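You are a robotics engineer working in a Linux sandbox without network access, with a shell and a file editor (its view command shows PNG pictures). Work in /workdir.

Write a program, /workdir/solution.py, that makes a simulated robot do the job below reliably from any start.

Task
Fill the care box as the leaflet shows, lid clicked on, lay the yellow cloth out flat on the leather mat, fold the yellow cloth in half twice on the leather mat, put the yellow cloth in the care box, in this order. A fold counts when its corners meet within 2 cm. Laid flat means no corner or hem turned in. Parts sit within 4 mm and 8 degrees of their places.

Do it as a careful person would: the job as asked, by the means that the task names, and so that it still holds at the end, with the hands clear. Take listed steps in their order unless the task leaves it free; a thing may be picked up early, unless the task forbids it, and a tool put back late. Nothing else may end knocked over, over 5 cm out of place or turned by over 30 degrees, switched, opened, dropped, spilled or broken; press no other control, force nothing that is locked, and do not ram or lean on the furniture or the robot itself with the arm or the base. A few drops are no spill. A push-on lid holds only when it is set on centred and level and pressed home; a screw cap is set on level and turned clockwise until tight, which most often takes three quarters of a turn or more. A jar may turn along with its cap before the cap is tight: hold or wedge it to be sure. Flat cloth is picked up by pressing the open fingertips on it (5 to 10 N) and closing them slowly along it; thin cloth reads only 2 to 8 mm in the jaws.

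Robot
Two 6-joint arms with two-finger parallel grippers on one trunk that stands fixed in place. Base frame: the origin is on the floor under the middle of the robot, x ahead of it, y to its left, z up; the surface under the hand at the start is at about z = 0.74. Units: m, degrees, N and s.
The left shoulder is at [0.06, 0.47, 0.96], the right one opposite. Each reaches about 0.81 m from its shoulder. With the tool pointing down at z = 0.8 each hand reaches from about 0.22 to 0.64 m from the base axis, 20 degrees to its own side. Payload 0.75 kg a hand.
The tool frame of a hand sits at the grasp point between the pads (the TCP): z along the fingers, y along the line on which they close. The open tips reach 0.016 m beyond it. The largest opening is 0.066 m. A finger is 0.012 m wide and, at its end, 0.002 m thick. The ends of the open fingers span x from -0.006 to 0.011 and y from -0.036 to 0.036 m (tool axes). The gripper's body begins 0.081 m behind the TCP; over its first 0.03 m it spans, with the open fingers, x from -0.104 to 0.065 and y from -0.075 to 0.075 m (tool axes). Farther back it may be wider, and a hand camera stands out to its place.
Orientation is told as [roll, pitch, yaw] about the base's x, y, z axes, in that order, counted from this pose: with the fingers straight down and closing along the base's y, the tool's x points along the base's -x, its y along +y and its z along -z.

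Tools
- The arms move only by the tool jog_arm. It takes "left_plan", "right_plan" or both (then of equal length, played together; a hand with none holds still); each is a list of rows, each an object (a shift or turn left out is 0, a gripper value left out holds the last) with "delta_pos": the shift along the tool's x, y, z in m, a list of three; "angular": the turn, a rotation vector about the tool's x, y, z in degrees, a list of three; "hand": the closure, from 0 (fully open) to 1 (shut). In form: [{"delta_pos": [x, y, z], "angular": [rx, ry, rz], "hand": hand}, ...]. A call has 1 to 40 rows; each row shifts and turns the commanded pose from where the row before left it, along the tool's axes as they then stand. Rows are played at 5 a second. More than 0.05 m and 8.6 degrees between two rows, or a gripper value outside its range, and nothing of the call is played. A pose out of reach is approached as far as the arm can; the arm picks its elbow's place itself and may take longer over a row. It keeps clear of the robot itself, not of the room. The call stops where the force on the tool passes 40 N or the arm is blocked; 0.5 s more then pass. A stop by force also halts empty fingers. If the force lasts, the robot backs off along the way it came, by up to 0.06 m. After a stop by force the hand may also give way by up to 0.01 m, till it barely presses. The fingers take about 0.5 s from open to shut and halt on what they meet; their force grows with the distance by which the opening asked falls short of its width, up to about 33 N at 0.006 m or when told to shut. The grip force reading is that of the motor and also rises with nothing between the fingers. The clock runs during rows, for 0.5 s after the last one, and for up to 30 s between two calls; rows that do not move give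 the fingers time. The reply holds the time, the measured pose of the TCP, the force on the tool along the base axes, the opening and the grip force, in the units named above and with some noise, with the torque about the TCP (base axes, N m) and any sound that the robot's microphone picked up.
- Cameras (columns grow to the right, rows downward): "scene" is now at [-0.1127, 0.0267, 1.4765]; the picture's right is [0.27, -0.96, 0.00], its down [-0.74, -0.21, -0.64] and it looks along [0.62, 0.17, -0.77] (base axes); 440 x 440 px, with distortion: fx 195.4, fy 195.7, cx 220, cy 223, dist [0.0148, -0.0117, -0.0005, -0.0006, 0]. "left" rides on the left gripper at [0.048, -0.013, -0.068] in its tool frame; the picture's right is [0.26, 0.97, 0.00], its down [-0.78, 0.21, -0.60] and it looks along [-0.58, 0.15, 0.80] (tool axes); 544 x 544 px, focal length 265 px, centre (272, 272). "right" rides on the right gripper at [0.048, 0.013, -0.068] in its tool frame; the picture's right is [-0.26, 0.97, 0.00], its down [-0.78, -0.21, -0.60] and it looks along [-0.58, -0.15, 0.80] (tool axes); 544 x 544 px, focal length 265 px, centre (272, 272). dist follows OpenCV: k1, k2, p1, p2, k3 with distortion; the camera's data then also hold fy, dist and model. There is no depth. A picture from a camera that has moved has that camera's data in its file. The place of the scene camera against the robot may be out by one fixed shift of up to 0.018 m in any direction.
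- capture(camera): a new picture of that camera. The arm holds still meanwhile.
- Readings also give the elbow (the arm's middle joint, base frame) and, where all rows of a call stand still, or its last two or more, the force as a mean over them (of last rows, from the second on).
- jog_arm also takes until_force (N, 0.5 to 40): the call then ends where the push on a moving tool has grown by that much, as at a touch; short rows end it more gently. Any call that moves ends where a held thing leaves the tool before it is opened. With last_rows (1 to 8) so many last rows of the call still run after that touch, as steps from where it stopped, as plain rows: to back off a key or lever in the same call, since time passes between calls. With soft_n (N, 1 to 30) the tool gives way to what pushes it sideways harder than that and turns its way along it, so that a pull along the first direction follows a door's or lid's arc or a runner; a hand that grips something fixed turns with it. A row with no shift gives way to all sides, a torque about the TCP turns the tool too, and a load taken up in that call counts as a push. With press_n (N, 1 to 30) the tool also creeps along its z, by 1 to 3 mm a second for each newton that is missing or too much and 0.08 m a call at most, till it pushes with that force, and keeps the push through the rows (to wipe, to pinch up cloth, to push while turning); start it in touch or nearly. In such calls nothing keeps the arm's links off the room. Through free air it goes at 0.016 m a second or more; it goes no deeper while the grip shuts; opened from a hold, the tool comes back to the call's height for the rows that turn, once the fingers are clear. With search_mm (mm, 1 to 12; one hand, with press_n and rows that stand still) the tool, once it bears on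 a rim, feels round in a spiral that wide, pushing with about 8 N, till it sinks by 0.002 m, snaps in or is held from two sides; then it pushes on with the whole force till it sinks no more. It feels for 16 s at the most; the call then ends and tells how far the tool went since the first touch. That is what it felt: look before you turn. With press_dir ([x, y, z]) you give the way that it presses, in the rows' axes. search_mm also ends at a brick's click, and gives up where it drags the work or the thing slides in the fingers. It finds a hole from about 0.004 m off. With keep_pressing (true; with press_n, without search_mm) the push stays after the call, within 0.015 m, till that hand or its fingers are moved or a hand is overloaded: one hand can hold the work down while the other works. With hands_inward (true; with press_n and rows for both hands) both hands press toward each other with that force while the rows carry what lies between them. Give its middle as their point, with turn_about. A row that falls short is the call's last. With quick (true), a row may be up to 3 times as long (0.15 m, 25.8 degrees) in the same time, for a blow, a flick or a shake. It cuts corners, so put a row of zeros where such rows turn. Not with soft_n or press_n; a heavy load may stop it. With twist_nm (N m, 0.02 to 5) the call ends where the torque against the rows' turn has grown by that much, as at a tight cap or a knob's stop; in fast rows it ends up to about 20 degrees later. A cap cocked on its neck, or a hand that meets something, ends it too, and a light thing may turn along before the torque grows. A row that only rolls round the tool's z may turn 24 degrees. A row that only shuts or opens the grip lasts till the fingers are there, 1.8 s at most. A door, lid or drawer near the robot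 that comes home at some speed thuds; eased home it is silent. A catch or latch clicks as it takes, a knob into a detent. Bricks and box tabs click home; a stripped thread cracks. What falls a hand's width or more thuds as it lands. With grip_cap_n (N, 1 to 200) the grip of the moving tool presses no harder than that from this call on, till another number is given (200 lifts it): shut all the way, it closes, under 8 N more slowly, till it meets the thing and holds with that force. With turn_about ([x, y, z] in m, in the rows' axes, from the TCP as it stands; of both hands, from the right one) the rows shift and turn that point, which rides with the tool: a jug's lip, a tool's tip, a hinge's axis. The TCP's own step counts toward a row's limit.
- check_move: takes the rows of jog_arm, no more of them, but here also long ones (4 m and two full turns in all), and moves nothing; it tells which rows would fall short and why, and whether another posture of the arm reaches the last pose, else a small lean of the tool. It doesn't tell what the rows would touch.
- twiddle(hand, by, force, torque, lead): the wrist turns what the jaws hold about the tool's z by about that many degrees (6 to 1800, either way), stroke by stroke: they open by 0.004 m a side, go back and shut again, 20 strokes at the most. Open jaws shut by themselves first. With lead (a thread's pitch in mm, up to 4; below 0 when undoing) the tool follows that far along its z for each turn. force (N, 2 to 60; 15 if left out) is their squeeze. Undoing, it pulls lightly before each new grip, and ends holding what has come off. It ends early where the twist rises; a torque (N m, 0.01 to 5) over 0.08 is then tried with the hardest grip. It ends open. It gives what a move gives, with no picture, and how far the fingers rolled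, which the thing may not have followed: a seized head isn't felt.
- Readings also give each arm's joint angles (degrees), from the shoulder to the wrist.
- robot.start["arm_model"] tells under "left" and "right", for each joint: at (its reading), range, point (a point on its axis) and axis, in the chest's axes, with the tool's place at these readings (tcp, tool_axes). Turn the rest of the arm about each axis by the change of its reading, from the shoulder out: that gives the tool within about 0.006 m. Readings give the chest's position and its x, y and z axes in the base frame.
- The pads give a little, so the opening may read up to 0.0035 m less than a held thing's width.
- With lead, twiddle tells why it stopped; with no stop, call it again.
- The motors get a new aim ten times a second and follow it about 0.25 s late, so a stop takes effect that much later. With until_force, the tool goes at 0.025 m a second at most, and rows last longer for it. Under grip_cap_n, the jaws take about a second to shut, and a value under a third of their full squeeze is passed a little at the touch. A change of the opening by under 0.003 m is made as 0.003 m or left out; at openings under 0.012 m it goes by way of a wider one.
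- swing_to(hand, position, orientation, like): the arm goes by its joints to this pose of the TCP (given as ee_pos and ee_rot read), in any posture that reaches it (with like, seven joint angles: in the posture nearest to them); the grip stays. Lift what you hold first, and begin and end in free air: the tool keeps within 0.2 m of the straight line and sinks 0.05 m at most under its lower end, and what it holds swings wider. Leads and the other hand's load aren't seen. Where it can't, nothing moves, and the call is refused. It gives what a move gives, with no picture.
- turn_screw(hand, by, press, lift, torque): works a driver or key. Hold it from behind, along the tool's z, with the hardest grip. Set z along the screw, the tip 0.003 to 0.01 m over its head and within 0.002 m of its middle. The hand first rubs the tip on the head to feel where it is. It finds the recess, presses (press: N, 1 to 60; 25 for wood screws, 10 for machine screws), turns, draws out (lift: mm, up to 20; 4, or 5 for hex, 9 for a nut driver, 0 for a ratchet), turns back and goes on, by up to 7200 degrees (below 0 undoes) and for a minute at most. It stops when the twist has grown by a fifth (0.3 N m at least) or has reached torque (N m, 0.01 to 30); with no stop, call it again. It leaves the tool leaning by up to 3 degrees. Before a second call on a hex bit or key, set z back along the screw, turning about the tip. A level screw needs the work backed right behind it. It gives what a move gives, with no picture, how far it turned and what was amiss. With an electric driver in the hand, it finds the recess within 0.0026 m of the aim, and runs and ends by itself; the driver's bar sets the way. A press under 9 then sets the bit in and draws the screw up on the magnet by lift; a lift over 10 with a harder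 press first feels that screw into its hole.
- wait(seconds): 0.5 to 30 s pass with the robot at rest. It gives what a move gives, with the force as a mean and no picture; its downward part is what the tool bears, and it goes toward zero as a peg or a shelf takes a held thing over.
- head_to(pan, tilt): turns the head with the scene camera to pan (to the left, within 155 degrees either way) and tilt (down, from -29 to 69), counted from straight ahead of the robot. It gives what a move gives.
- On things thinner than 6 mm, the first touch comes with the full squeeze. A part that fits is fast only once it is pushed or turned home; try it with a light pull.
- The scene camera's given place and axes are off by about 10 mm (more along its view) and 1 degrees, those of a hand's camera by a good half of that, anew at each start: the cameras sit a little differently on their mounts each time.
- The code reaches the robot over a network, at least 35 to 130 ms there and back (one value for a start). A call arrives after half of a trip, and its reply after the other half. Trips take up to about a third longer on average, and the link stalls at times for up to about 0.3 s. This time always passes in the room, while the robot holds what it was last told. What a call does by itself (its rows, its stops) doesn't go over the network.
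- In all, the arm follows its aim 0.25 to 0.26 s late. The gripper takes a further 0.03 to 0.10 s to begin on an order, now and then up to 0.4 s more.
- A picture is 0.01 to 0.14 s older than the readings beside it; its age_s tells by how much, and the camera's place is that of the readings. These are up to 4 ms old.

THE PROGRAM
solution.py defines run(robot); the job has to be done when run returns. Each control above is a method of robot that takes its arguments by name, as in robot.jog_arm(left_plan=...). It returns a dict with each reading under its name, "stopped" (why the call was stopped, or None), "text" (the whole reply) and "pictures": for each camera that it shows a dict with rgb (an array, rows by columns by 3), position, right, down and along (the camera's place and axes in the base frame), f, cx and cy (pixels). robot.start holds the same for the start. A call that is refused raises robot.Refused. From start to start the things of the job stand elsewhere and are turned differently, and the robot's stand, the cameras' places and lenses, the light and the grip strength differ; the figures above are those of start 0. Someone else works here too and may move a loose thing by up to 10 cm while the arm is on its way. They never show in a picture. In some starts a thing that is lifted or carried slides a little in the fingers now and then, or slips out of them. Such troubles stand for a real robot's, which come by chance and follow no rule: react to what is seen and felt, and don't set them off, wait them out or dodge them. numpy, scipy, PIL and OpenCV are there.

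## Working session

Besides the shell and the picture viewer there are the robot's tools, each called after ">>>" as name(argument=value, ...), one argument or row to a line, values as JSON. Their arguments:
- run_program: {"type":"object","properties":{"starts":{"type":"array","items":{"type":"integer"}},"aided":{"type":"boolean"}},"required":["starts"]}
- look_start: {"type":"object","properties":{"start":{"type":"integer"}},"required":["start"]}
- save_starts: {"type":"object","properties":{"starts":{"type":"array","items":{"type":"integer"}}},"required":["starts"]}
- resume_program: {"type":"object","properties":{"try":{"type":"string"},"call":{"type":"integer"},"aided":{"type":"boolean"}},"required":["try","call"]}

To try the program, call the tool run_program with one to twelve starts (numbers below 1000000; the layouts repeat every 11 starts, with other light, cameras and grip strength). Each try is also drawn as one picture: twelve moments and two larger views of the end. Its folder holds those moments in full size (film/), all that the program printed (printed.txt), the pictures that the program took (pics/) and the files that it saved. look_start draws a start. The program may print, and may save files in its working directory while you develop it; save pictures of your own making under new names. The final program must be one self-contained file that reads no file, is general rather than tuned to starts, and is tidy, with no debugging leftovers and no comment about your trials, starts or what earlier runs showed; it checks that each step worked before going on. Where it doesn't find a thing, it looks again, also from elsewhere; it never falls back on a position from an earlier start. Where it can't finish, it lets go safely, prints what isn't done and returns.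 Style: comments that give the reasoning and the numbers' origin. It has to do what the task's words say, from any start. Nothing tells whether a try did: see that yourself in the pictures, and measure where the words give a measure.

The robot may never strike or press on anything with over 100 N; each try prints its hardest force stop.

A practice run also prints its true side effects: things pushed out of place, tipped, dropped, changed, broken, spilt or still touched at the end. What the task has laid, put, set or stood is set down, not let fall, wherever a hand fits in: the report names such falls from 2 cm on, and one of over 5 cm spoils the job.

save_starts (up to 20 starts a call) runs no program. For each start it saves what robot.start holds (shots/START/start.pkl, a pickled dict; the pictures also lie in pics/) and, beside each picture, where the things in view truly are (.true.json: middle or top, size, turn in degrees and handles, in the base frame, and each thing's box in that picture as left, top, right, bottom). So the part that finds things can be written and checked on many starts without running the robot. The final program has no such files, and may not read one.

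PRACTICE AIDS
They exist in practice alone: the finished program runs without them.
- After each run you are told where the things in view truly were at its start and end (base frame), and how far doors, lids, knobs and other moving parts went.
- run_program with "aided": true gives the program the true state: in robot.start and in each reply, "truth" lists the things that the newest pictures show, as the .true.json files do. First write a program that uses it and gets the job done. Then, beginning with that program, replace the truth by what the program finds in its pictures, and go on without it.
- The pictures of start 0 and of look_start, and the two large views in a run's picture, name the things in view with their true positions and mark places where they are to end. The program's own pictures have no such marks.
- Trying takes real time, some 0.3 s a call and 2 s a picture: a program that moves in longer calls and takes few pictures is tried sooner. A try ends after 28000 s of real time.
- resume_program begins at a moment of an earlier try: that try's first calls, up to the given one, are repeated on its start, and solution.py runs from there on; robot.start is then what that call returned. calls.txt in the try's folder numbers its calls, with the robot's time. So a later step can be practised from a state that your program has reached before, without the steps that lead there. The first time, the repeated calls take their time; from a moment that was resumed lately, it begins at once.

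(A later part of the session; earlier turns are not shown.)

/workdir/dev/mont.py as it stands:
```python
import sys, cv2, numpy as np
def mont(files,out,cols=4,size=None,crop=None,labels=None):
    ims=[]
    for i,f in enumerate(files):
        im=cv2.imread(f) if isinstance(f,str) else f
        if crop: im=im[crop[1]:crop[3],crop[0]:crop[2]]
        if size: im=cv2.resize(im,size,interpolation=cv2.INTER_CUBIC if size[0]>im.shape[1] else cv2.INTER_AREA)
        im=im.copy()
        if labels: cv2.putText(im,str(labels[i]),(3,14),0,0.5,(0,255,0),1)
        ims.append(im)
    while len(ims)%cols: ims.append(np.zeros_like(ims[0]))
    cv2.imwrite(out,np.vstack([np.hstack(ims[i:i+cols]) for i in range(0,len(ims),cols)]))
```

```bash
cd /workdir; cat dev/t_v3.py; cat dev/ex.py; cat dev/lib.py; cat dev/t_all.py
```

```text
from t_all import *
def snap(x,tag,cams=('left',)):
    for h in cams:
        x.r.tag='snap '+tag; x.r.capture(camera=h); x.r.tag=''
    c=[o for o in x.r.truth or [] if o['name']=='yellow cloth']
    if c:
        C=np.array(c[0]['own_corners'])*1000; g=lambda i,j:(C[i]-C[j]).round().astype(int).tolist(); note('   P',tag,'DA',g(3,0),'BA',g(1,0),'CA',g(2,0),'top',round(1000*c[0]['top_z']))
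def wipe(x,c,corner,left,ahead,inside=0.035,opening=0.045,h=0.007):
    b=c.body; yaw=bearing(-left)
    p=at_height(corner,c.z+h)-inside*ahead
    c.come_down('left',at_tips(p-0.065*left,attitude(yaw)),opening,within=0.002)
    b.move('left',at_tips(p-0.005*left,attitude(yaw)),at_tips(p+0.01*left+0.02*UP,attitude(yaw)),step=0.01)
    b.shift('left',0.03*UP); b.set_opening(['left'],MAX_OPEN)
def fold2(x,c,sheet,a,short,leans,ts,opening=0.05,H=0.09):
    body, left, ahead = c.body, sheet.left, sheet.ahead
    end = sheet.edge(sheet.corners[1] - a * ahead, -left)
    if not c.plough(end, left, 0.0035, opening): raise Miss("the cloth's end was not gripped")
    snap(x,'shut')
    start, axes = body.fingertips("left"), body.pose("left")[1]
    goal = sheet.edge(sheet.corners[2] - (a-short) * ahead, left) - (opening-0.01) * left + 0.016 * UP
    def at(tips,lean):
        turned = rot(-np.radians(lean) * ahead) @ axes
        return {"left": (tips - TIP * turned[:, 2], turned)}
    arc=lambda t: at(start + (goal - start) * (1 - np.cos(np.pi * t)) / 2 + H * np.sin(np.pi * t) * UP, np.interp(t, ts, leans))
    last=0
    for t in (0.4,0.7,1.0):
        c.carry(*map(arc,np.arange(last+0.05,t+0.01,0.05)),step=0.015); last=t
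        if t==1: body.settle("left", within=0.002, tries=2)
        snap(x,str(t))
    if leans[-1]<49: c.carry(at(goal,49))
    c.unhand("left", left); snap(x,'free',['scene'])
    wipe(x,c,sheet.corners[2],left,ahead); snap(x,'wiped',['scene'])
    sheet = c.look(sheet.centre + 0.07 * left, 0.28, 0.004); tell("twice", sheet)
def go(x):
    c=Cloth(x.b,x.e); i=START if START<11 else 11
    Kit(x.b,x.e).place_box()
    s=c.lay_out(True,1); s=c.fold_once(s)
    J=dict(leans=(0,(67,45)[i%2],0,0),ts=(0,0.45,0.6,1),a=(0.07,0.055)[i//2%2],short=0.008); note(J)
    fold2(x,c,s,**J)
"""dev harness: Body+Eyes with logging, and state kept for resume_program"""
import sys; sys.path.insert(0,'/workdir/dev')
from lib import *
import lib,os,re,traceback
START=int(re.search(r'start(\d+)',os.getcwd()).group(1)) if 'start' in os.getcwd() else -1
class Rec:
    def __init__(s,robot): s.r=robot; s.start=robot.start; s.Refused=robot.Refused; s.pics=[]; s.state=robot.start; s.truth=None; s.tag=''; s.n=0; s.last={}
    def capture(s,camera):
        r=s.r.capture(camera=camera); s.n+=1; pic=r['pictures'][camera]; pic['cam']=camera; pic['tag']=s.tag or ' '.join(f.name for f in traceback.extract_stack()[-5:-2] if f.name not in('go','run','shoot'))[-22:]; pic['n']=s.n
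        pic['state']={k:v for k,v in s.state.items() if k not in('pictures','truth','text')}
        pic['truth']=s.truth=r.get('truth'); s.pics.append(pic); return r
    def __getattr__(s,k):
        f=getattr(s.r,k)
        def g(**a):
            s.n+=1; s.state=f(**a)
            if s.state.get('stopped') and 'until_force' not in a and 'search_mm' not in a: note('STOP',s.n,s.state['stopped'].split(';')[0][8:90])
            odd=[l for l in s.state.get('text','').split('\n') if l and not l.startswith(('left','right','chest','head','time','heard','stopped','stops so far'))and 'stops so far' not in l]
            if odd and not s.state.get('stopped'): note('TEXT',odd,[k for k in s.state if not k.startswith(('left','right','chest','head','t','pic','stopped'))])
            if s.state.get('heard'): note('HEARD',s.n,s.state['heard'])
            return s.state
        return g
def calstate(e): return dict(off={h:e.body.arms[h].offsets for h in HANDS},cams={n:(c.error,c.grey,getattr(c,'mount',None)) for n,c in e.cameras.items()},fingers={n:c.fingers for n,c in e.cameras.items()},mat=e.mat,box=e.box)
def restore(c,arms,cams):
    for h in HANDS: arms[h].offsets=c['off'][h]
    for n,(a,b,m) in c['cams'].items(): cams[n].error=a; cams[n].grey=b; cams[n].mount=m
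    for n,f in c.get('fingers',{}).items(): cams[n].fingers=f
class LBody(Body):
    def play(s,plans,**o):
        before={h:s.reading(h) for h in plans}; cmd={h:s.command[h] for h in plans}
        r=Body.play(s,plans,**o)
        s.__dict__.setdefault('log',[]).extend(dict(h=h,n=s.robot.n,cmd=cmd[h],before=before[h],read=s.reading(h),o=o,stop=r,rows=len(plans[h])) for h in plans)
        return r
    def settle(s,*hands,**k):
        n=s.robot.n; m0=[s.aim[h][0]-s.pose(h)[0] for h in hands]; Body.settle(s,*hands,**k)
        s.__dict__.setdefault('slog',[]).extend((h,s.robot.n-n,m,s.aim[h][0]-s.pose(h)[0],k) for h,m in zip(hands,m0))
class X:
    def __init__(s,robot,survey=False):
        s0=pickle.load(open('/workdir/shots/0/start.pkl','rb'))
        if len(robot.start.get('pictures',{}))<3:
            st=dict(robot.start)
            if 'left_ee_pos' not in st: st=dict(robot.wait(seconds=0.5))
            st['arm_model']=s0['arm_model']; st['pictures']=s0['pictures']; robot.start=st
        s.r=REC[0]=Rec(robot); lib.print=note; s.b=LBody(s.r); s.e=Eyes(s.b); f=f'/workdir/dev/cal/{START}.pkl'
        if os.path.exists(f) and not survey:
            c=pickle.load(open(f,'rb')); restore(c,s.b.arms,s.e.cameras); s.e.mat=c['mat']; s.e.box=c['box']
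            for h in HANDS: s.b.resync(h)
            s.b.park() if robot.start['time']==0 else 0
            if robot.start['time']==0: s.b.state=s.r.head_to(pan=12,tilt=53)
        else:
            s.e.survey(); pickle.dump(calstate(s.e),open(f,"wb"))
    def cap(s,cam,tag=''):
        s.r.tag=tag; v=View(s.r.capture(camera=cam)['pictures'][cam],s.e.cameras[cam]); s.r.tag=''; return v
    def T(s,name): return T(s.r.truth,name)
    def cloth(s,tag=''):
        s.cap('scene',tag); c=s.T('yellow cloth'); C=np.array(c['own_corners'])
        print(s.r.n,tag,'cloth',(C*1000).round().astype(int).tolist(),c.get('lies_open'),c.get('top_z'),{k:v for k,v in c.items() if k not in('own_corners','lies_open','top_z','name','corners','box','centre')} or '')
        s.off=s.e.mat[:3]-np.array([0.455,0.195+0.05*(START%11==8),0.742]); return C+s.off[:C.shape[1]]
    def st(s,h,tag=''):
        S=s.b.state; print(s.r.n,tag,h,'t',S['time'],'tip',s.b.fingertips(h),'F',S[h+'_wrist_force'],'w',S[h+'_width'],S[h+'_finger_force'],{k:v for k,v in S.items() if not k.startswith(('left','right','chest','head','t','pic','stopped'))} or '')
    def save(s): pickle.dump({'pics':s.r.pics,'start':s.r.start,'cal':calstate(s.e),'log':s.b.__dict__.get('log'),'slog':s.b.__dict__.get('slog')},open('data.pkl','wb'))
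    def P(s,h,tip,yaw,least=0,R=None,level=False):
        tip=np.array(tip,float); R=s.b.arms[h].leaning(tip,yaw,level,least) if R is None else R; return tip-TIP*R[:,2],R
def main(go,**k):
    def run(robot):
        x=X(robot,**k)
        try: go(x)
        except Exception as e: note(traceback.format_exc()); print(repr(e))
        finally: x.save()
    return run
def pinch(x,h,p,yaw,w=0.036,zt=0.741,press=6,n=6,cap=False,R=None,least=0,roll=0,sweep=0,soft=None,tag='',gcap=200,wend=0.0):
    b=x.b; A=b.arms[h]; A.REACH=0.575; pos,R=x.P(h,at_height(p,zt),yaw,R=R,level=True,least=least); del A.REACH
    R=R@rot([np.radians(roll-sweep),0,0]); cx=0.004-0.0045*np.clip(R[2,0]/0.15,-1,1); pos=at_height(p,zt)-TIP*R[:,2]-cx*R[:,0]
    b.travel(h,pos+0.03*UP,R,opening=w); b.move(h,(pos+0.012*UP,R),step=0.02); b.settle(h,within=0.001,tries=3)
    b.move(h,(pos+0.001*UP,R),step=0.01)
    o=dict(press_n=press,press_dir=(R.T@-UP).tolist())
    if soft: o['soft_n']=soft
    b.play({h:[{}]*5},**o)
    a=b.pose(h)[1]; t0=b.fingertips(h)+cx*a[:,0]; F=b.state[h+'_wrist_force'][2]
    if cap==True: x.cap(h,'pressed')
    o.pop('soft_n',0); w0=b.width(h)
    rows=[{'hand':float(1-(wend+(w0-wend)*(1-k/n))/MAX_OPEN)} for k in range(1,n+1)]; o['grip_cap_n']=gcap
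    if sweep:
        for r in rows[:n*2//3]: r['angular']=[2*sweep/(n*2//3),0,0]
        o['turn_about']=[0,0,TIP]
    if b.play({h:rows},**o): b.play({h:[rows[-1],{}]},**o)
    a2=b.pose(h)[1]
    print(x.r.n,tag,h[0],'tilt %.0f roll %.1f>%.1f'%(attitude_parts(R)[1],-np.degrees(a[2,1]),-np.degrees(a2[2,1])),(1000*(t0-at_height(p,zt))).round().astype(int),'F',F,'W',b.width(h),b.state[h+'_finger_force'])
    if cap: x.cap(h,tag or 'closed')
    return 0.0007<b.width(h)<0.025
def tipdir(x,view,c,z=0.742,r=0.03):
    """dev: direction in which the corner at c points, from the cloth mask"""
    a=np.arange(0,360,3.); P=at_height(c,z)+r*np.stack([heading(t) for t in a]); m=sample(view.mask('cloth'),view.project(P))
    v=(m[:,None]*np.stack([heading(t) for t in a])).sum(0); return bearing(-v),m.mean()*360
def pickyaw(x,h,p,d):
    out=x.b.arms[h].outward(p); return min((d+180,d),key=lambda y:abs(wrap(y-out))-(40 if y==d+180 else 0))
def release(x,hands,w=0.03,up=0.05):
    b=x.b; b.set_opening(hands,w,3)
    b.play({h:b.rows(h,b.line(h,b.aim[h],(b.aim[h][0]+up*UP,b.aim[h][1]),0.015)) for h in hands})

def getcorner(x,h,c,dist=0.22):
    v=x.e.look(h,at_height(c,0.742),dist); cs=seen_corners(v,Area.around(c,0.12,0.0007),0.742)
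    k=min(cs,key=lambda k:norm((k.tip-at_height(c,0.742))[:2])); print('corner',k.tip,[round(bearing(a)) for a in k.hems],np.round(k.lengths,3)); return k
def hempinch(x,h,k,i,w=0.05,along=None,inn=0.012,**o):
    p=k.tip+(along or w/2+0.009)*k.hems[i]+inn*k.hems[1-i]; yaw=bearing(k.hems[i])+90; out=x.b.arms[h].outward(p)
    yaw=out+wrap(yaw-out,180); return pinch(x,h,p,yaw,w=w,**o)
def two(x,xx,z,yc,d,yl=0,yr=0): return {'left':x.P('left',[xx,yc+d/2,z],yl),'right':x.P('right',[xx,yc-d/2,z],yr)}

def mk(C,i):
    """corner object from true corners"""
    t=at_height(C[i],0.743); return Corner(t,[unit(at_height(C[(i+d)%4]-C[i],0)) for d in(1,-1)],[.3,.3])
def top(x,tag,c=(0.41,0.19),dist=0.42):
    x.b.park('right'); x.r.tag=tag; v=x.e.look('left',at_height(c,0.74),dist,yaw=0,tilt=-8); x.r.tag=''; return v
def slide(x,h,p0,p1,zt=0.744,press=4,w=0.0,yaw=None,tag=''):
    b=x.b; A=b.arms[h]; A.REACH=0.57; p0=at_height(p0,zt); p1=at_height(p1,zt)
    yaw=A.outward(p0) if yaw is None else yaw
    far=max((p0,p1),key=lambda p:norm((p-A.shoulder)[:2])); R=A.leaning(far,yaw,w>0); del A.REACH
    cx=0.004-0.0045*np.clip(R[2,0]/0.15,-1,1); pos=p0-TIP*R[:,2]-cx*R[:,0]
    b.travel(h,pos+0.03*UP,R,opening=w); b.move(h,(pos+0.008*UP,R),step=0.02); b.settle(h,within=0.002,tries=2); b.move(h,(pos+0.001*UP,R),step=0.01)
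    o=dict(press_n=press,press_dir=(R.T@-UP).tolist()); n=int(np.ceil(norm(p1-p0)/0.006))
    b.play({h:[{}]*3+[{'delta_pos':(R.T@(p1-p0)/n).tolist()}]*n},**o)
    t=b.fingertips(h)+cx*R[:,0]; print(x.r.n,tag,'slide miss',(1000*(t-p1)).round(),b.state[h+'_wrist_force'])
    b.shift(h,0.03*UP,step=0.015)
def nextjob():
    f='/workdir/dev/queue.txt'; L=[l for l in open(f).read().split('\n') if l.strip()]
    open(f,'w').write('\n'.join(L[1:])); print('JOB',L[0]); return eval('dict(%s)'%L[0])
def laydown(x,hands,v,theta,L=0.135,end=0.012,drag=0.0,log=True,top=0.165,back=0,th0=0):
    """hands hold a crest; lift, then lay down moving along v"""
    b=x.b; p0={h:(b.fingertips(h),b.pose(h)[1]) for h in hands}; ax=np.cross(UP,v)
    def at(d,z,th=0):
        g={}
        for h in hands:
            R=rot(np.radians(th)*ax)@p0[h][1]; g[h]=(p0[h][0]+(d-back*(z!=top or d!=0))*v+z*UP-TIP*R[:,2],R)
        return g
    def go(*way,step):
        if len(hands)==2: b.move_both(*way,step=step)
        else: b.move(hands[0],*[w[hands[0]] for w in way],step=step)
    go(at(0,top),step=0.015)
    if log: x.cloth('up')
    go(at(1e-6,top-0.005,th0),*[at(0.01+(L+drag-0.01)*t,L+(end-L)*t,th0+(theta-th0)*t) for t in np.linspace(0,1,6)],step=0.012)
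    print('lag',[((b.aim[h][0]-b.pose(h)[0])*1000).round().tolist() for h in hands],[b.width(h) for h in hands])
    if log: x.cloth('down')
def letgo(x,hands,w=0.02,back=0.04):
    b=x.b; b.set_opening(hands,w,3)
    b.play({h:b.rows(h,b.line(h,b.aim[h],(b.aim[h][0]-back*b.aim[h][1][:,2],b.aim[h][1]),0.012)) for h in hands})
def gaps(C,pairs): print('gaps',[((C[i]-C[j])[:2]*1000).round().astype(int).tolist() for i,j in pairs])
def scoop(x,h,p,d,lean=45,w=0.025,run=0.035,before=0.012,press=5,zt=0.742,flip=False,cap=True,close=True,step=0.004,spin=0,tag=''):
    """lower finger slides on the mat along d, starting `before` ahead of edge point p"""
    b=x.b; d=unit(at_height(d,0)); out=b.arms[h].outward(p); yaw=out+wrap(bearing(d)+90-out,180)+180*flip
    R=attitude(yaw+spin,lean,bearing(d)); s=-np.sign(R[2,1])
    off=np.array([0.004,s*(w/2+0.002),TIP]); pos=at_height(p,zt)-before*d-R@off
    b.travel(h,pos+0.02*UP,R,opening=w); b.move(h,(pos+0.008*UP,R),step=0.02); b.settle(h,within=0.002,tries=2); b.move(h,(pos+0.001*UP,R),step=0.01)
    o=dict(press_n=press,press_dir=(R.T@-UP).tolist()); n=int(np.ceil(run/step))
    b.play({h:[{}]*3+[{'delta_pos':(R.T@d*run/n).tolist()}]*n},**o)
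    a,A=b.pose(h); print('scoop',tag,((a+A@off-at_height(p,zt))*1000).round(),b.state[h+'_wrist_force'])
    if cap: x.cap(h,tag)
    if not close: return
    n=4; b.play({h:[{'hand':float(1-w*(1-k/n)/MAX_OPEN),'delta_pos':[0,s*w/2/n*0.9,0]} for k in range(1,n+1)]+[{}]}); print('W',b.width(h)); b.resync(h)

def quiet(x):
    x.cap('scene','q'); return np.array(x.T('yellow cloth')['own_corners'])+x.e.mat[:3]-np.array([0.455,0.195+0.05*(START%11==8),0.742])
def edgegrip(x,h,p,d,w=0.044,gap=0.004,pin=0.0,press=8,zt=0.743,roll=1.5,gcap=5,n=6,flip=False,lean=0,cap=True,tag=''):
    """outer finger on the mat `gap` outside edge point p, inner finger on the cloth; d points inward"""
    b=x.b; A=b.arms[h]; d=unit(at_height(d,0)); out=A.outward(p); yaw=out+wrap(bearing(d)+90-out,180)+180*flip
    c=at_height(p,zt)+(w/2-gap)*d; A.REACH=0.575; R=A.leaning(c,yaw,True,lean); del A.REACH
    R=rot(np.radians(-roll)*np.cross(UP,d))@R; cx=0.004-0.0045*np.clip(R[2,0]/0.15,-1,1); pos=c-TIP*R[:,2]-cx*R[:,0]
    b.travel(h,pos+0.03*UP,R,opening=w); b.move(h,(pos+0.012*UP,R),step=0.02); b.settle(h,within=0.001,tries=3); b.move(h,(pos+0.001*UP,R),step=0.01)
    o=dict(press_n=press,press_dir=(R.T@-UP).tolist()); b.play({h:[{}]*5},**o); t0=b.fingertips(h)+cx*R[:,0]
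    if cap: x.cap(h,'pressed')
    w0=b.width(h); rows=[{'hand':float(1-w0*(1-k/n)/MAX_OPEN),'delta_pos':(R.T@d*pin*w/2/n).tolist()} for k in range(1,n+1)]; o['grip_cap_n']=gcap
    if b.play({h:rows+[{}]},**o): b.play({h:[{'hand':1.0},{}]},**o)
    print(x.r.n,tag,h[0],'tilt %.0f'%attitude_parts(R)[1],(1000*(t0-c)).round(),'moved',(1000*(b.fingertips(h)+cx*R[:,0]-t0)@d).round(),'W',b.width(h),b.state[h+'_finger_force'])
    if cap: x.cap(h,'closed')
    return 0.0007<b.width(h)<0.025
def carry(x,h,p1,R1,height,n=10,step=0.015):
    b=x.b; p0,R0=b.fingertips(h),b.pose(h)[1]; way=[]; rv=rot_vec(R1@R0.T)
    for t in np.linspace(0,1,n+1)[1:]:
        R=rot(rv*t)@R0; p=p0+(p1-p0)*(1-np.cos(np.pi*t))/2+height*np.sin(np.pi*t)*UP; way.append((p-TIP*R[:,2],R))
    return way
def spin(x,h,c0,c1,yaw0,by,w=0.066,press=4,zt=0.75):
    b=x.b; R=attitude(yaw0); pos=at_height(c0,zt)+TIP*UP-0.004*R[:,0]
    b.travel(h,pos+0.03*UP,R,opening=w); b.move(h,(pos+0.008*UP,R),step=0.02); b.settle(h,within=0.002,tries=2); b.move(h,(pos,R),step=0.01)
    n=int(np.ceil(max(abs(by)/6,norm(np.subtract(c1,c0)[:2])/0.006))); rows=[{}]*3; d=at_height(np.subtract(c1,c0),0)/n
    for k in range(n): rows.append({'delta_pos':(attitude(yaw0+by*k/n).T@d).tolist(),'angular':[0,0,-by/n]})
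    b.play({h:rows},press_n=press); print('spin',b.fingertips(h),np.round(attitude_parts(b.pose(h)[1])),b.state[h+'_wrist_force'])
    b.shift(h,0.04*UP,step=0.015)
import sys,pickle,time,glob
import builtins
REC=[None]
def note(*a):
    with open('notes.txt','a') as f: builtins.print(REC[0].n if REC[0] else '',*a,file=f)
def probe(tag):
    r=REC[0]; r.tag='probe '+tag; r.capture(camera='scene'); r.tag=''
    c=[o for o in r.truth or [] if o['name']=='yellow cloth']
    if c:
        C=np.array(c[0]['own_corners'])*1000; g=lambda i,j:(C[i]-C[j]).round().astype(int).tolist(); note('   P',tag,'DA',g(3,0),'CB',g(2,1),'BA',g(1,0),'A',C[0].round().astype(int).tolist(),'top',round(1000*c[0]['top_z']))
def tell(tag,s):
    mm=lambda a:(1000*np.array(a)).round().astype(int).tolist()
    c=[o for o in REC[0].truth or [] if o['name']=='yellow cloth']; t=''
    if c:
        c=c[0]; C=np.array(c['own_corners'])[:,:2]; d=np.linalg.norm(C[:,None]-C,axis=2); u=np.sort(d[np.triu_indices(4,1)])
        t='TRUE %s z%d '%(c.get('lies_open'),1000*c['top_z'])+str(mm(u if tag=='flat' else u[:2] if tag=='once' else u))
    note(tag,'%.3f'%s.share,mm(s.sides),mm(s.diagonals),s.angles.round().astype(int).tolist(),mm(s.centre[:2]),round(s.yaw),t)
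for f in sorted(glob.glob('/workdir/src/[a-y]_*.py')): exec(compile(open(f).read(),f,'exec'))
np.set_printoptions(precision=3,suppress=True,linewidth=200)
sys.path.insert(0,'/workdir/dev')
from mont import mont
def load(run): return pickle.load(open(glob.glob(f'/workdir/runs/{run}/data.pkl')[0],'rb'))
def T(truth,name): return [o for o in truth if o['name']==name][0]
def rd(st,h): return np.array(st[h+'_ee_pos']),Rotation.from_euler('xyz',st[h+'_ee_rot'],degrees=True).as_matrix()@FINGERS_DOWN
def setup(d):
    st=d['start']; arms={h:Arm(h,st) for h in HANDS}
    cams={h:Camera(st['pictures'][h],arms[h],rd(st,h)) for h in HANDS}; cams['scene']=Camera(st['pictures']['scene'])
    return arms,cams
def draw(view,pts=(),scale=2,cols=((0,255,0),(0,0,255),(255,0,0),(255,255,0))):
    im=cv2.resize(np.clip(view.rgb[...,::-1],0,255).astype(np.uint8),None,fx=scale,fy=scale,interpolation=cv2.INTER_CUBIC)
    for P,c in zip(pts,cols):
        for p in np.reshape(P,(-1,2)):
            if np.all(abs(p)<2000): cv2.circle(im,tuple(np.round(((p+0.5)*scale-0.5)*16).astype(int)),int(12*scale**0.5),c,-1,cv2.LINE_AA,4)
    return im
def views(run):
    d=load(run); arms,cams=setup(d); c=d['cal']
    for h in HANDS: arms[h].offsets=c['off'][h]
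    for n,(a,b,m) in c['cams'].items(): cams[n].error=a; cams[n].grey=b; cams[n].mount=m
    for h in HANDS:
        P=[p for p in d['pics'][:18] if p['cam']==h]
        if len(P)>5: cams[h].fingers=cv2.dilate(np.float32(np.max([p['rgb'] for p in P],0).mean(2)<0.5*cams[h].grey[2]),np.ones((9,9)))
    return d,(lambda i:View(d['pics'][i],cams[d['pics'][i]['cam']]))

def tpose(d,i,name,start):
    t=[o for o in d['pics'][i]['truth'] if o['name']==name]
    if not t: return None
    t=t[0]; m=d['cal']['mat']; p=at_height(t['centre'],t['foot_top_z'][1])-[0.455,0.195+0.05*(start%11==8),0.742]
    return np.r_[placed(m,p),t['yaw']+m[3],t['tilt'],0]

def tpose_(t,d,start):
    m=d['cal']['mat']; return placed(m,at_height(t['centre'],t['foot_top_z'][1])-[0.455,0.195+0.05*(start%11==8),0.742])
from ex import *
def tr(x,tag):
    """true corners by the newest picture"""
    if not x.r.truth: return
    c=[o for o in x.r.truth if o['name']=='yellow cloth']
    if not c: return note('TRUE',tag,'unseen')
    c=c[0]; C=np.array(c['own_corners'])
    g=lambda i,j:((C[i]-C[j])[:2]*1000).round().astype(int).tolist()
    note('TRUE',tag,(C*1000).round().astype(int).tolist(),c.get('lies_open'),c.get('top_z'),'' if tag=='flat' else [g(0,3),g(1,2)]+([] if tag=='once' else [g(0,1),g(3,2)]))
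def kit(x):
    k=Kit(x.b,x.e)
    for part in (TIN,LID,BRUSH):
        k.fill(part); note('IN',part.name)
    x.b.park(); note('KIT DONE')
def cloth(x):
    c=Cloth(x.b,x.e); c.stow(c.fold()); tr(x,'in'); x.b.park()
```

```bash
cd /workdir; cat src/a_geometry.py src/b_motion.py
```

```text
import copy
import itertools

import cv2
import numpy as np
from scipy import ndimage
from scipy.optimize import least_squares
from scipy.spatial.transform import Rotation

# ----------------------------------------------------------------------------
# Geometry helpers.  Lengths are metres, angles degrees unless a name says rad.
# ----------------------------------------------------------------------------
UP = np.array([0.0, 0.0, 1.0])
FINGERS_DOWN = np.diag([-1.0, 1.0, -1.0])      # tool axes at roll, pitch, yaw = 0
HANDS = ("left", "right")
TIP = 0.016                                    # fingertips beyond the TCP
PAD = np.array([0.004, 0.0, TIP])              # the middle between the fingertips, in tool axes
MAX_OPEN = 0.066


class Trouble(Exception):
    """A step cannot be finished."""


class Miss(Exception):
    """One attempt at a step went wrong; the step is begun again."""


def rot(vec_rad):
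    """Rotation matrix of a rotation vector."""
    x, y, z = vec_rad
    angle = np.sqrt(x * x + y * y + z * z)
    if angle < 1e-12:
        return np.eye(3)
    k = np.array([[0, -z, y], [z, 0, -x], [-y, x, 0]]) / angle
    return np.eye(3) + np.sin(angle) * k + (1 - np.cos(angle)) * k @ k


def rot_vec(matrix):
    return Rotation.from_matrix(matrix).as_rotvec()


def about_z(deg):
    c, s = np.cos(np.radians(deg)), np.sin(np.radians(deg))
    return np.array([[c, -s, 0], [s, c, 0], [0, 0, 1.0]])


def about_y(deg):
    c, s = np.cos(np.radians(deg)), np.sin(np.radians(deg))
    return np.array([[c, 0, s], [0, 1.0, 0], [-s, 0, c]])


def heading(deg):
    """Level unit vector."""
    return about_z(deg)[:, 0]


def bearing(vec):
    return np.degrees(np.arctan2(vec[1], vec[0]))


def wrap(deg, period=360.0):
    return (deg + period / 2) % period - period / 2


def norm(vec):
    return float(np.linalg.norm(vec))


def unit(vec):
    return np.asarray(vec, float) / max(norm(vec), 1e-12)


def at_height(point, z):
    return np.array([point[0], point[1], z])


def meeting_point(lines):
    """The point nearest to some lines, each given by two of its points."""
    across = [np.eye(3) - np.outer(unit(b - a), unit(b - a)) for a, b in lines]
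    return np.linalg.solve(sum(across), sum(m @ a for m, (a, _) in zip(across, lines)))


def attitude(yaw, tilt=0.0, toward=0.0):
    """Tool axes: turned by yaw, then leant so that the fingers point `toward`."""
    return about_z(toward) @ about_y(-tilt) @ about_z(yaw - toward) @ FINGERS_DOWN


def attitude_parts(axes):
    """The inverse of attitude()."""
    tilt = np.degrees(np.arccos(np.clip(-axes[2, 2], -1, 1)))
    toward = bearing(axes[:, 2])
    upright = about_z(toward) @ about_y(tilt) @ about_z(-toward) @ axes
    return bearing(-upright[:, 0]), tilt, toward


def at_tips(point, axes):
    """The pose that has its fingertips at a point."""
    return np.asarray(point, float) - axes @ PAD, axes


def raised(pose, by):
    return pose[0] + by * UP, pose[1]


# ----------------------------------------------------------------------------
# Arms
# ----------------------------------------------------------------------------
CLEAR_Z = 0.86       # the TCP, and a part that it holds, pass over all that lies about
PARKED = {"left": np.array([0.33, 0.47, 1.08]), "right": np.array([0.33, -0.42, 1.08])}


class Arm:
    """Closed-form model of one arm, and its true pose against the read one.

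    The link sizes are those of robot.start["arm_model"].  The true joint angles
    differ from the read ones by an offset each, and the fingers sit a little off
    the TCP; `offsets` holds these nine numbers, which are fitted to pictures.
    """

    UPPER, UPPER_SKEW = np.hypot(0.06, 0.3), np.degrees(np.arctan2(0.06, 0.3))
    FORE, HAND = 0.3, 0.2
    REACH = 0.588        # shoulder to wrist; straight is 0.606, where the arm is limp

    def __init__(self, side, start):
        self.side = side
        self.sign = -1.0 if side == "left" else 1.0      # the arms mirror each other
        self.shoulder = np.add(start["arm_model"][side]["point"][1], start["chest position"]).round(3)
        self.offsets = np.zeros(9)

    def forward(self, q):
        base = about_z(self.sign * q[0])
        fore = base @ about_y(q[1] + q[2])
        axes = fore @ about_z(self.sign * q[3]) @ about_y(q[4]) @ about_z(self.sign * q[5])
        elbow = self.shoulder + self.UPPER * (base @ about_y(q[1] + self.UPPER_SKEW))[:, 2]
        return elbow + self.FORE * fore[:, 2] + self.HAND * axes[:, 2], axes

    def stretch(self, pos, axes):
        """Distance from the shoulder to the wrist."""
        return norm(pos - self.HAND * axes[:, 2] - self.shoulder)

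    def inverse(self, pos, axes):
        """Joint angles with the elbow up and the forearm rolled by less than a quarter turn."""
        wrist = pos - self.HAND * axes[:, 2] - self.shoulder
        a, b = self.UPPER, self.FORE
        bend = np.arccos(np.clip((wrist @ wrist - a * a - b * b) / (2 * a * b), -1, 1))
        upper = np.degrees(np.arctan2(np.hypot(wrist[0], wrist[1]), wrist[2])
                           - np.arctan2(b * np.sin(bend), a + b * np.cos(bend)))
        bend = np.degrees(bend)
        m = (about_z(bearing(wrist)) @ about_y(upper + bend)).T @ axes
        roll = wrap(bearing(m[:, 2]), 180)
        m = about_z(-roll) @ m
        return np.array([self.sign * bearing(wrist), upper - self.UPPER_SKEW, bend + self.UPPER_SKEW,
                         self.sign * roll, bearing([m[2, 2], m[0, 2]]), self.sign * bearing([m[1, 1], m[1, 0]])])

    def shifted(self, pos, axes, by):
        """The pose after each joint has turned `by` further."""
        q = self.inverse(pos, axes)
        (p0, a0), (p1, a1) = self.forward(q), self.forward(q + by)
        return pos + p1 - p0, a1 @ a0.T @ axes

    def true_pose(self, pos, axes):
        pos, axes = self.shifted(pos, axes, self.offsets[:6])
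        return pos + axes @ self.offsets[6:], axes

    def read_pose(self, pos, axes):
        return self.shifted(pos - axes @ self.offsets[6:], axes, -self.offsets[:6])

    def outward(self, pos):
        """Bearing of a place from the shoulder."""
        return bearing(np.asarray(pos)[:2] - self.shoulder[:2])

    def reaches(self, pos, axes):
        """Within reach, with some degrees to spare.  The wrist may be straight only in the arm's plane."""
        q = self.inverse(pos, axes)
        return (0.2 < self.stretch(pos, axes) <= self.REACH and q[1] < 69 and q[4] < 120 and abs(q[5]) < 168
                and abs(q[3]) < (70 if q[4] > 15 else 3))

    def leaning(self, tip, yaw, level=False, least=0.0, reach=REACH):
        """The most upright tool axes that bring the fingertips to `tip`.

        With `level` the hand leans about its closing line only, so that both
        fingertips are equally high.
        """
        toward = self.outward(tip)
        if level:
            toward = yaw if abs(wrap(yaw - toward)) <= 90 else yaw + 180
        for tilt in np.arange(least, 70, 1.0):
            axes = attitude(yaw, tilt, toward)
            pos = tip - TIP * axes[:, 2]
            if self.stretch(pos, axes) <= reach and self.inverse(pos, axes)[1] < 67:
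                break
        return axes


class Body:
    """Moves the hands between true poses.

    jog_arm takes steps from the commanded pose, so that pose is tracked here.
    Each joint's command leads the way it goes by its friction (`lead`, -1 to 1),
    and carries a `trim` for what the readings show to be left over.
    """

    def __init__(self, robot):
        self.robot = robot
        self.state, self.heard, self.short = robot.start, "", False
        self.arms = {h: Arm(h, robot.start) for h in HANDS}
        self.command, self.aim, self.trim, self.lead, self.angles, self.pressed_at = {}, {}, {}, {}, {}, {}
        for hand in HANDS:
            self.resync(hand)

    def reading(self, hand):
        turn = Rotation.from_euler("xyz", self.state[hand + "_ee_rot"], degrees=True)
        return np.array(self.state[hand + "_ee_pos"]), turn.as_matrix() @ FINGERS_DOWN

    def pose(self, hand):
        return self.arms[hand].true_pose(*self.reading(hand))

    def fingertips(self, hand):
        pos, axes = self.pose(hand)
        return pos + TIP * axes[:, 2]

    def width(self, hand):
        return self.state[hand + "_width"]

    def resync(self, hand):
        """After a stop the command stands where the tool does."""
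        self.command[hand] = self.reading(hand)
        self.aim[hand] = self.pose(hand)
        self.angles[hand] = self.arms[hand].inverse(*self.reading(hand))
        self.trim[hand], self.lead[hand], self.pressed_at[hand] = np.zeros(6), np.zeros(6), np.inf

    def line(self, hand, start, goal, step, turn=7.0, count=None):
        """Poses along a straight line; the roll goes the way the wrist can turn."""
        arm, ends = self.arms[hand], []
        for pos, axes in (start, goal):
            yaw, tilt, toward = attitude_parts(axes)
            out = arm.outward(pos - arm.HAND * axes[:, 2])
            ends.append(np.r_[pos, out + wrap(yaw - out), tilt * heading(toward)[:2]])
        gap = ends[1] - ends[0]
        count = count or int(np.ceil(max(norm(gap[:3]) / step, norm(gap[3:]) / turn, 1)))
        points = [ends[0] + gap * k / count for k in range(1, count + 1)]
        return [(v[:3], attitude(v[3], norm(v[4:]), bearing(v[4:]))) for v in points]

    def rows(self, hand, poses):
        """jog_arm rows for true poses; advances the tracked command."""
        arm, trim, rows = self.arms[hand], self.trim[hand], []
        for pos, axes in poses:
            self.aim[hand] = (pos, axes)
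            pos, axes = arm.read_pose(pos, axes)
            angles = arm.inverse(pos, axes) + trim
            self.lead[hand] = np.clip(self.lead[hand] + wrap(angles - self.angles[hand]) / 0.2, -1, 1)
            self.angles[hand] = angles
            # The shoulder's friction and sag grow with the load, so with the reach.
            out = norm((pos - arm.shoulder)[:2])
            friction = np.array([0.08, 0.1 + 1.1 * out, 0.2, 0.15, 0.15, 0.05])
            sag = np.array([0, max(2.4 * out - 0.55, 0), 0, 0, 0, 0])
            pos, axes = arm.shifted(pos, axes, trim + self.lead[hand] * friction - sag)
            beyond = arm.stretch(pos, axes) - 0.600      # a command out of reach would be lost
            if beyond > 0:
                pos = pos - beyond * unit(pos - arm.HAND * axes[:, 2] - arm.shoulder)
            last_pos, last_axes = self.command[hand]
            shift, turn = last_axes.T @ (pos - last_pos), rot_vec(last_axes.T @ axes)
            shift *= min(1.0, 0.049 / max(norm(shift), 1e-9))         # a row's limits
            turn *= min(1.0, np.radians(8.4) / max(norm(turn), 1e-9))
            self.command[hand] = (last_pos + last_axes @ shift, last_axes @ rot(turn))
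            rows.append({"delta_pos": shift.tolist(), "angular": np.degrees(turn).tolist()})
        return rows

    def play(self, plans, **options):
        """Plays rows for one or both hands.  Returns whether they ended early."""
        count = max(len(rows) for rows in plans.values())
        for first in range(0, count, 40):
            size = min(40, count - first)
            call = {h + "_plan": (rows[first:first + size] + [{}] * size)[:size] for h, rows in plans.items()}
            self.state = self.robot.jog_arm(**call, **options)
            self.heard += self.state.get("heard") or ""
            if self.state["stopped"]:
                break
        # A row that falls short ends the call for both hands, and only the distance left over tells of it.
        # The height is not known while a press has moved the command.
        self.short = any(norm((self.command[hand][0] - self.reading(hand)[0])
                              * [1, 1, "press_n" not in options and self.pressed_at[hand] == np.inf]) > 0.04 for hand in plans)
        if self.short and not self.state["stopped"] and "until_force" not in options: note("SHORT", [(h, (1000 * self.pose(h)[0]).round().tolist(), (1000 * self.aim[h][0]).round().tolist()) for h in plans])
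        for hand in plans:
            height = self.pose(hand)[0][2]
            sunk = (height - self.aim[hand][0][2]) * UP
            if self.state["stopped"] or self.short:
                self.resync(hand)
            elif "press_n" in options or height > self.pressed_at[hand] + 0.005:
                # A press moves the command down by itself; how far past the contact shows once the hand has risen.
                self.command[hand] = self.command[hand][0] + sunk, self.command[hand][1]
                self.pressed_at[hand] = np.inf
                if "press_n" in options:
                    self.aim[hand], self.pressed_at[hand] = raised(self.aim[hand], sunk[2]), height
                    self.angles[hand] = self.arms[hand].inverse(*self.arms[hand].read_pose(*self.aim[hand])) + self.trim[hand]
        return self.state["stopped"] or self.short

    def move(self, hand, *way, step=0.04, opening=None, **options):
        """Moves one hand through (position, axes) way points."""
        poses = []
        for pos, axes in way:
            start = poses[-1] if poses else self.aim[hand]
            poses += self.line(hand, start, (np.asarray(pos, float), axes), step)
        rows = self.rows(hand, poses)
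        if opening is not None:
            rows[0]["hand"] = 1 - opening / MAX_OPEN
        return self.play({hand: rows}, **options)

    def shift(self, hand, by, **options):
        pos, axes = self.aim[hand]
        return self.move(hand, (pos + by, axes), **options)

    def move_both(self, *way, step=0.03, **options):
        """Moves both hands in step through {hand: (position, axes)} way points."""
        poses, last = {h: [] for h in HANDS}, dict(self.aim)
        for goal in way:
            goal = {h: (np.asarray(goal[h][0], float), goal[h][1]) for h in HANDS}
            count = max(len(self.line(h, last[h], goal[h], step)) for h in HANDS)
            for hand in HANDS:
                poses[hand] += self.line(hand, last[hand], goal[hand], step, count=count)
            last = goal
        return self.play({h: self.rows(h, poses[h]) for h in HANDS}, **options)

    def settle(self, *hands, within=0.0015, tries=4):
        """Trims the command until the hands are read at their aims."""
        for _ in range(tries):
            plans = {}
            for hand in hands:
                arm, (pos, axes), (now, now_axes) = self.arms[hand], self.aim[hand], self.pose(hand)
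                if norm(pos - now) > within or norm(rot_vec(axes @ now_axes.T)) > 7 * within:
                    miss = wrap(arm.inverse(pos, axes) - arm.inverse(now, now_axes))
                    self.trim[hand] = np.clip(self.trim[hand] + 0.8 * miss, -4, 4)
                    plans[hand] = self.rows(hand, [self.aim[hand]])
            if not plans:
                return
            self.play(plans)

    def set_opening(self, hands, opening, rows=1, **options):
        plans = {}
        for hand in hands:
            widths = np.linspace(self.width(hand), opening, rows + 1)[1:]
            plans[hand] = [{"hand": float(np.clip(1 - w / MAX_OPEN, 0, 1))} for w in widths]
        return self.play(plans, **options)

    def shut(self, hand, force):
        """Closes the fingers and returns the width of what they meet."""
        self.play({hand: [{"hand": 1.0}]}, grip_cap_n=force)
        self.play({hand: [{}]})
        return self.width(hand)

    def press(self, hand, force, rows, **options):
        """Plays rows while the hand presses straight down."""
        down = self.reading(hand)[1].T @ -UP
        return self.play({hand: rows}, press_n=force, press_dir=down.tolist(), **options)

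    def lower(self, hand, pose, above=0.004, within=0.001):
        """Comes down to a pose, squaring up the hand a little above it."""
        stopped = self.move(hand, raised(pose, above), step=0.02)
        self.settle(hand, within=within)
        return stopped or self.move(hand, pose, step=0.006)

    def back_off(self, *hands):
        """Lets go without flinging anything, and rises clear."""
        for hand in hands:
            self.set_opening([hand], min(self.width(hand) + 0.014, MAX_OPEN))
        apart = at_height(self.aim["left"][0] - self.aim["right"][0], 0)
        if norm(apart) < 0.25:                  # side by side, they would block each other's way up
            self.move_both({hand: (self.aim[hand][0] - 0.06 * self.arms[hand].sign * unit(apart) + 0.02 * UP, self.aim[hand][1])
                            for hand in HANDS})
        for hand in hands:
            if self.aim[hand][0][2] < CLEAR_Z - 0.01:
                self.move(hand, (at_height(self.aim[hand][0], CLEAR_Z), self.aim[hand][1]), step=0.02)
        self.set_opening(hands, MAX_OPEN, grip_cap_n=200)

    def travel(self, hand, pos, axes, **options):
        """Goes to a pose by way of a height that clears everything on the table."""
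        (now, now_axes), way = self.aim[hand], []
        if norm((pos - now)[:2]) > 0.03 or norm(rot_vec(now_axes.T @ axes)) > 0.3:
            if now[2] < CLEAR_Z - 0.01:
                way.append((at_height(now, CLEAR_Z), now_axes))
            if pos[2] < CLEAR_Z - 0.01:
                way.append((at_height(pos, CLEAR_Z), axes))
        return self.move(hand, *way, (pos, axes), **options)

    def park(self, *hands):
        """Takes the hands out of the scene camera's view of the table."""
        for attempt in range(3):
            plans = {}
            for hand in hands or HANDS:
                (now, axes), goal = self.aim[hand], (PARKED[hand], attitude(0))
                if norm(now - goal[0]) > 0.03:
                    above = at_height(now, max(now[2], CLEAR_Z + 0.04)), axes
                    if attempt:                 # it is stuck at the edge of its room: first back to the middle of it
                        out = self.arms[hand].outward(now)
                        inside = np.clip(norm((now - self.arms[hand].shoulder)[:2]), 0.35, 0.5) * heading(out)
                        inside = at_height(self.arms[hand].shoulder + inside, above[0][2])
                        above = np.maximum(inside, [0.3, -1, 0]), attitude(out)
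                    plans[hand] = self.rows(hand, self.line(hand, self.aim[hand], above, 0.04)
                                            + self.line(hand, above, goal, 0.045))
            if not plans or not self.play(plans):
                return
```

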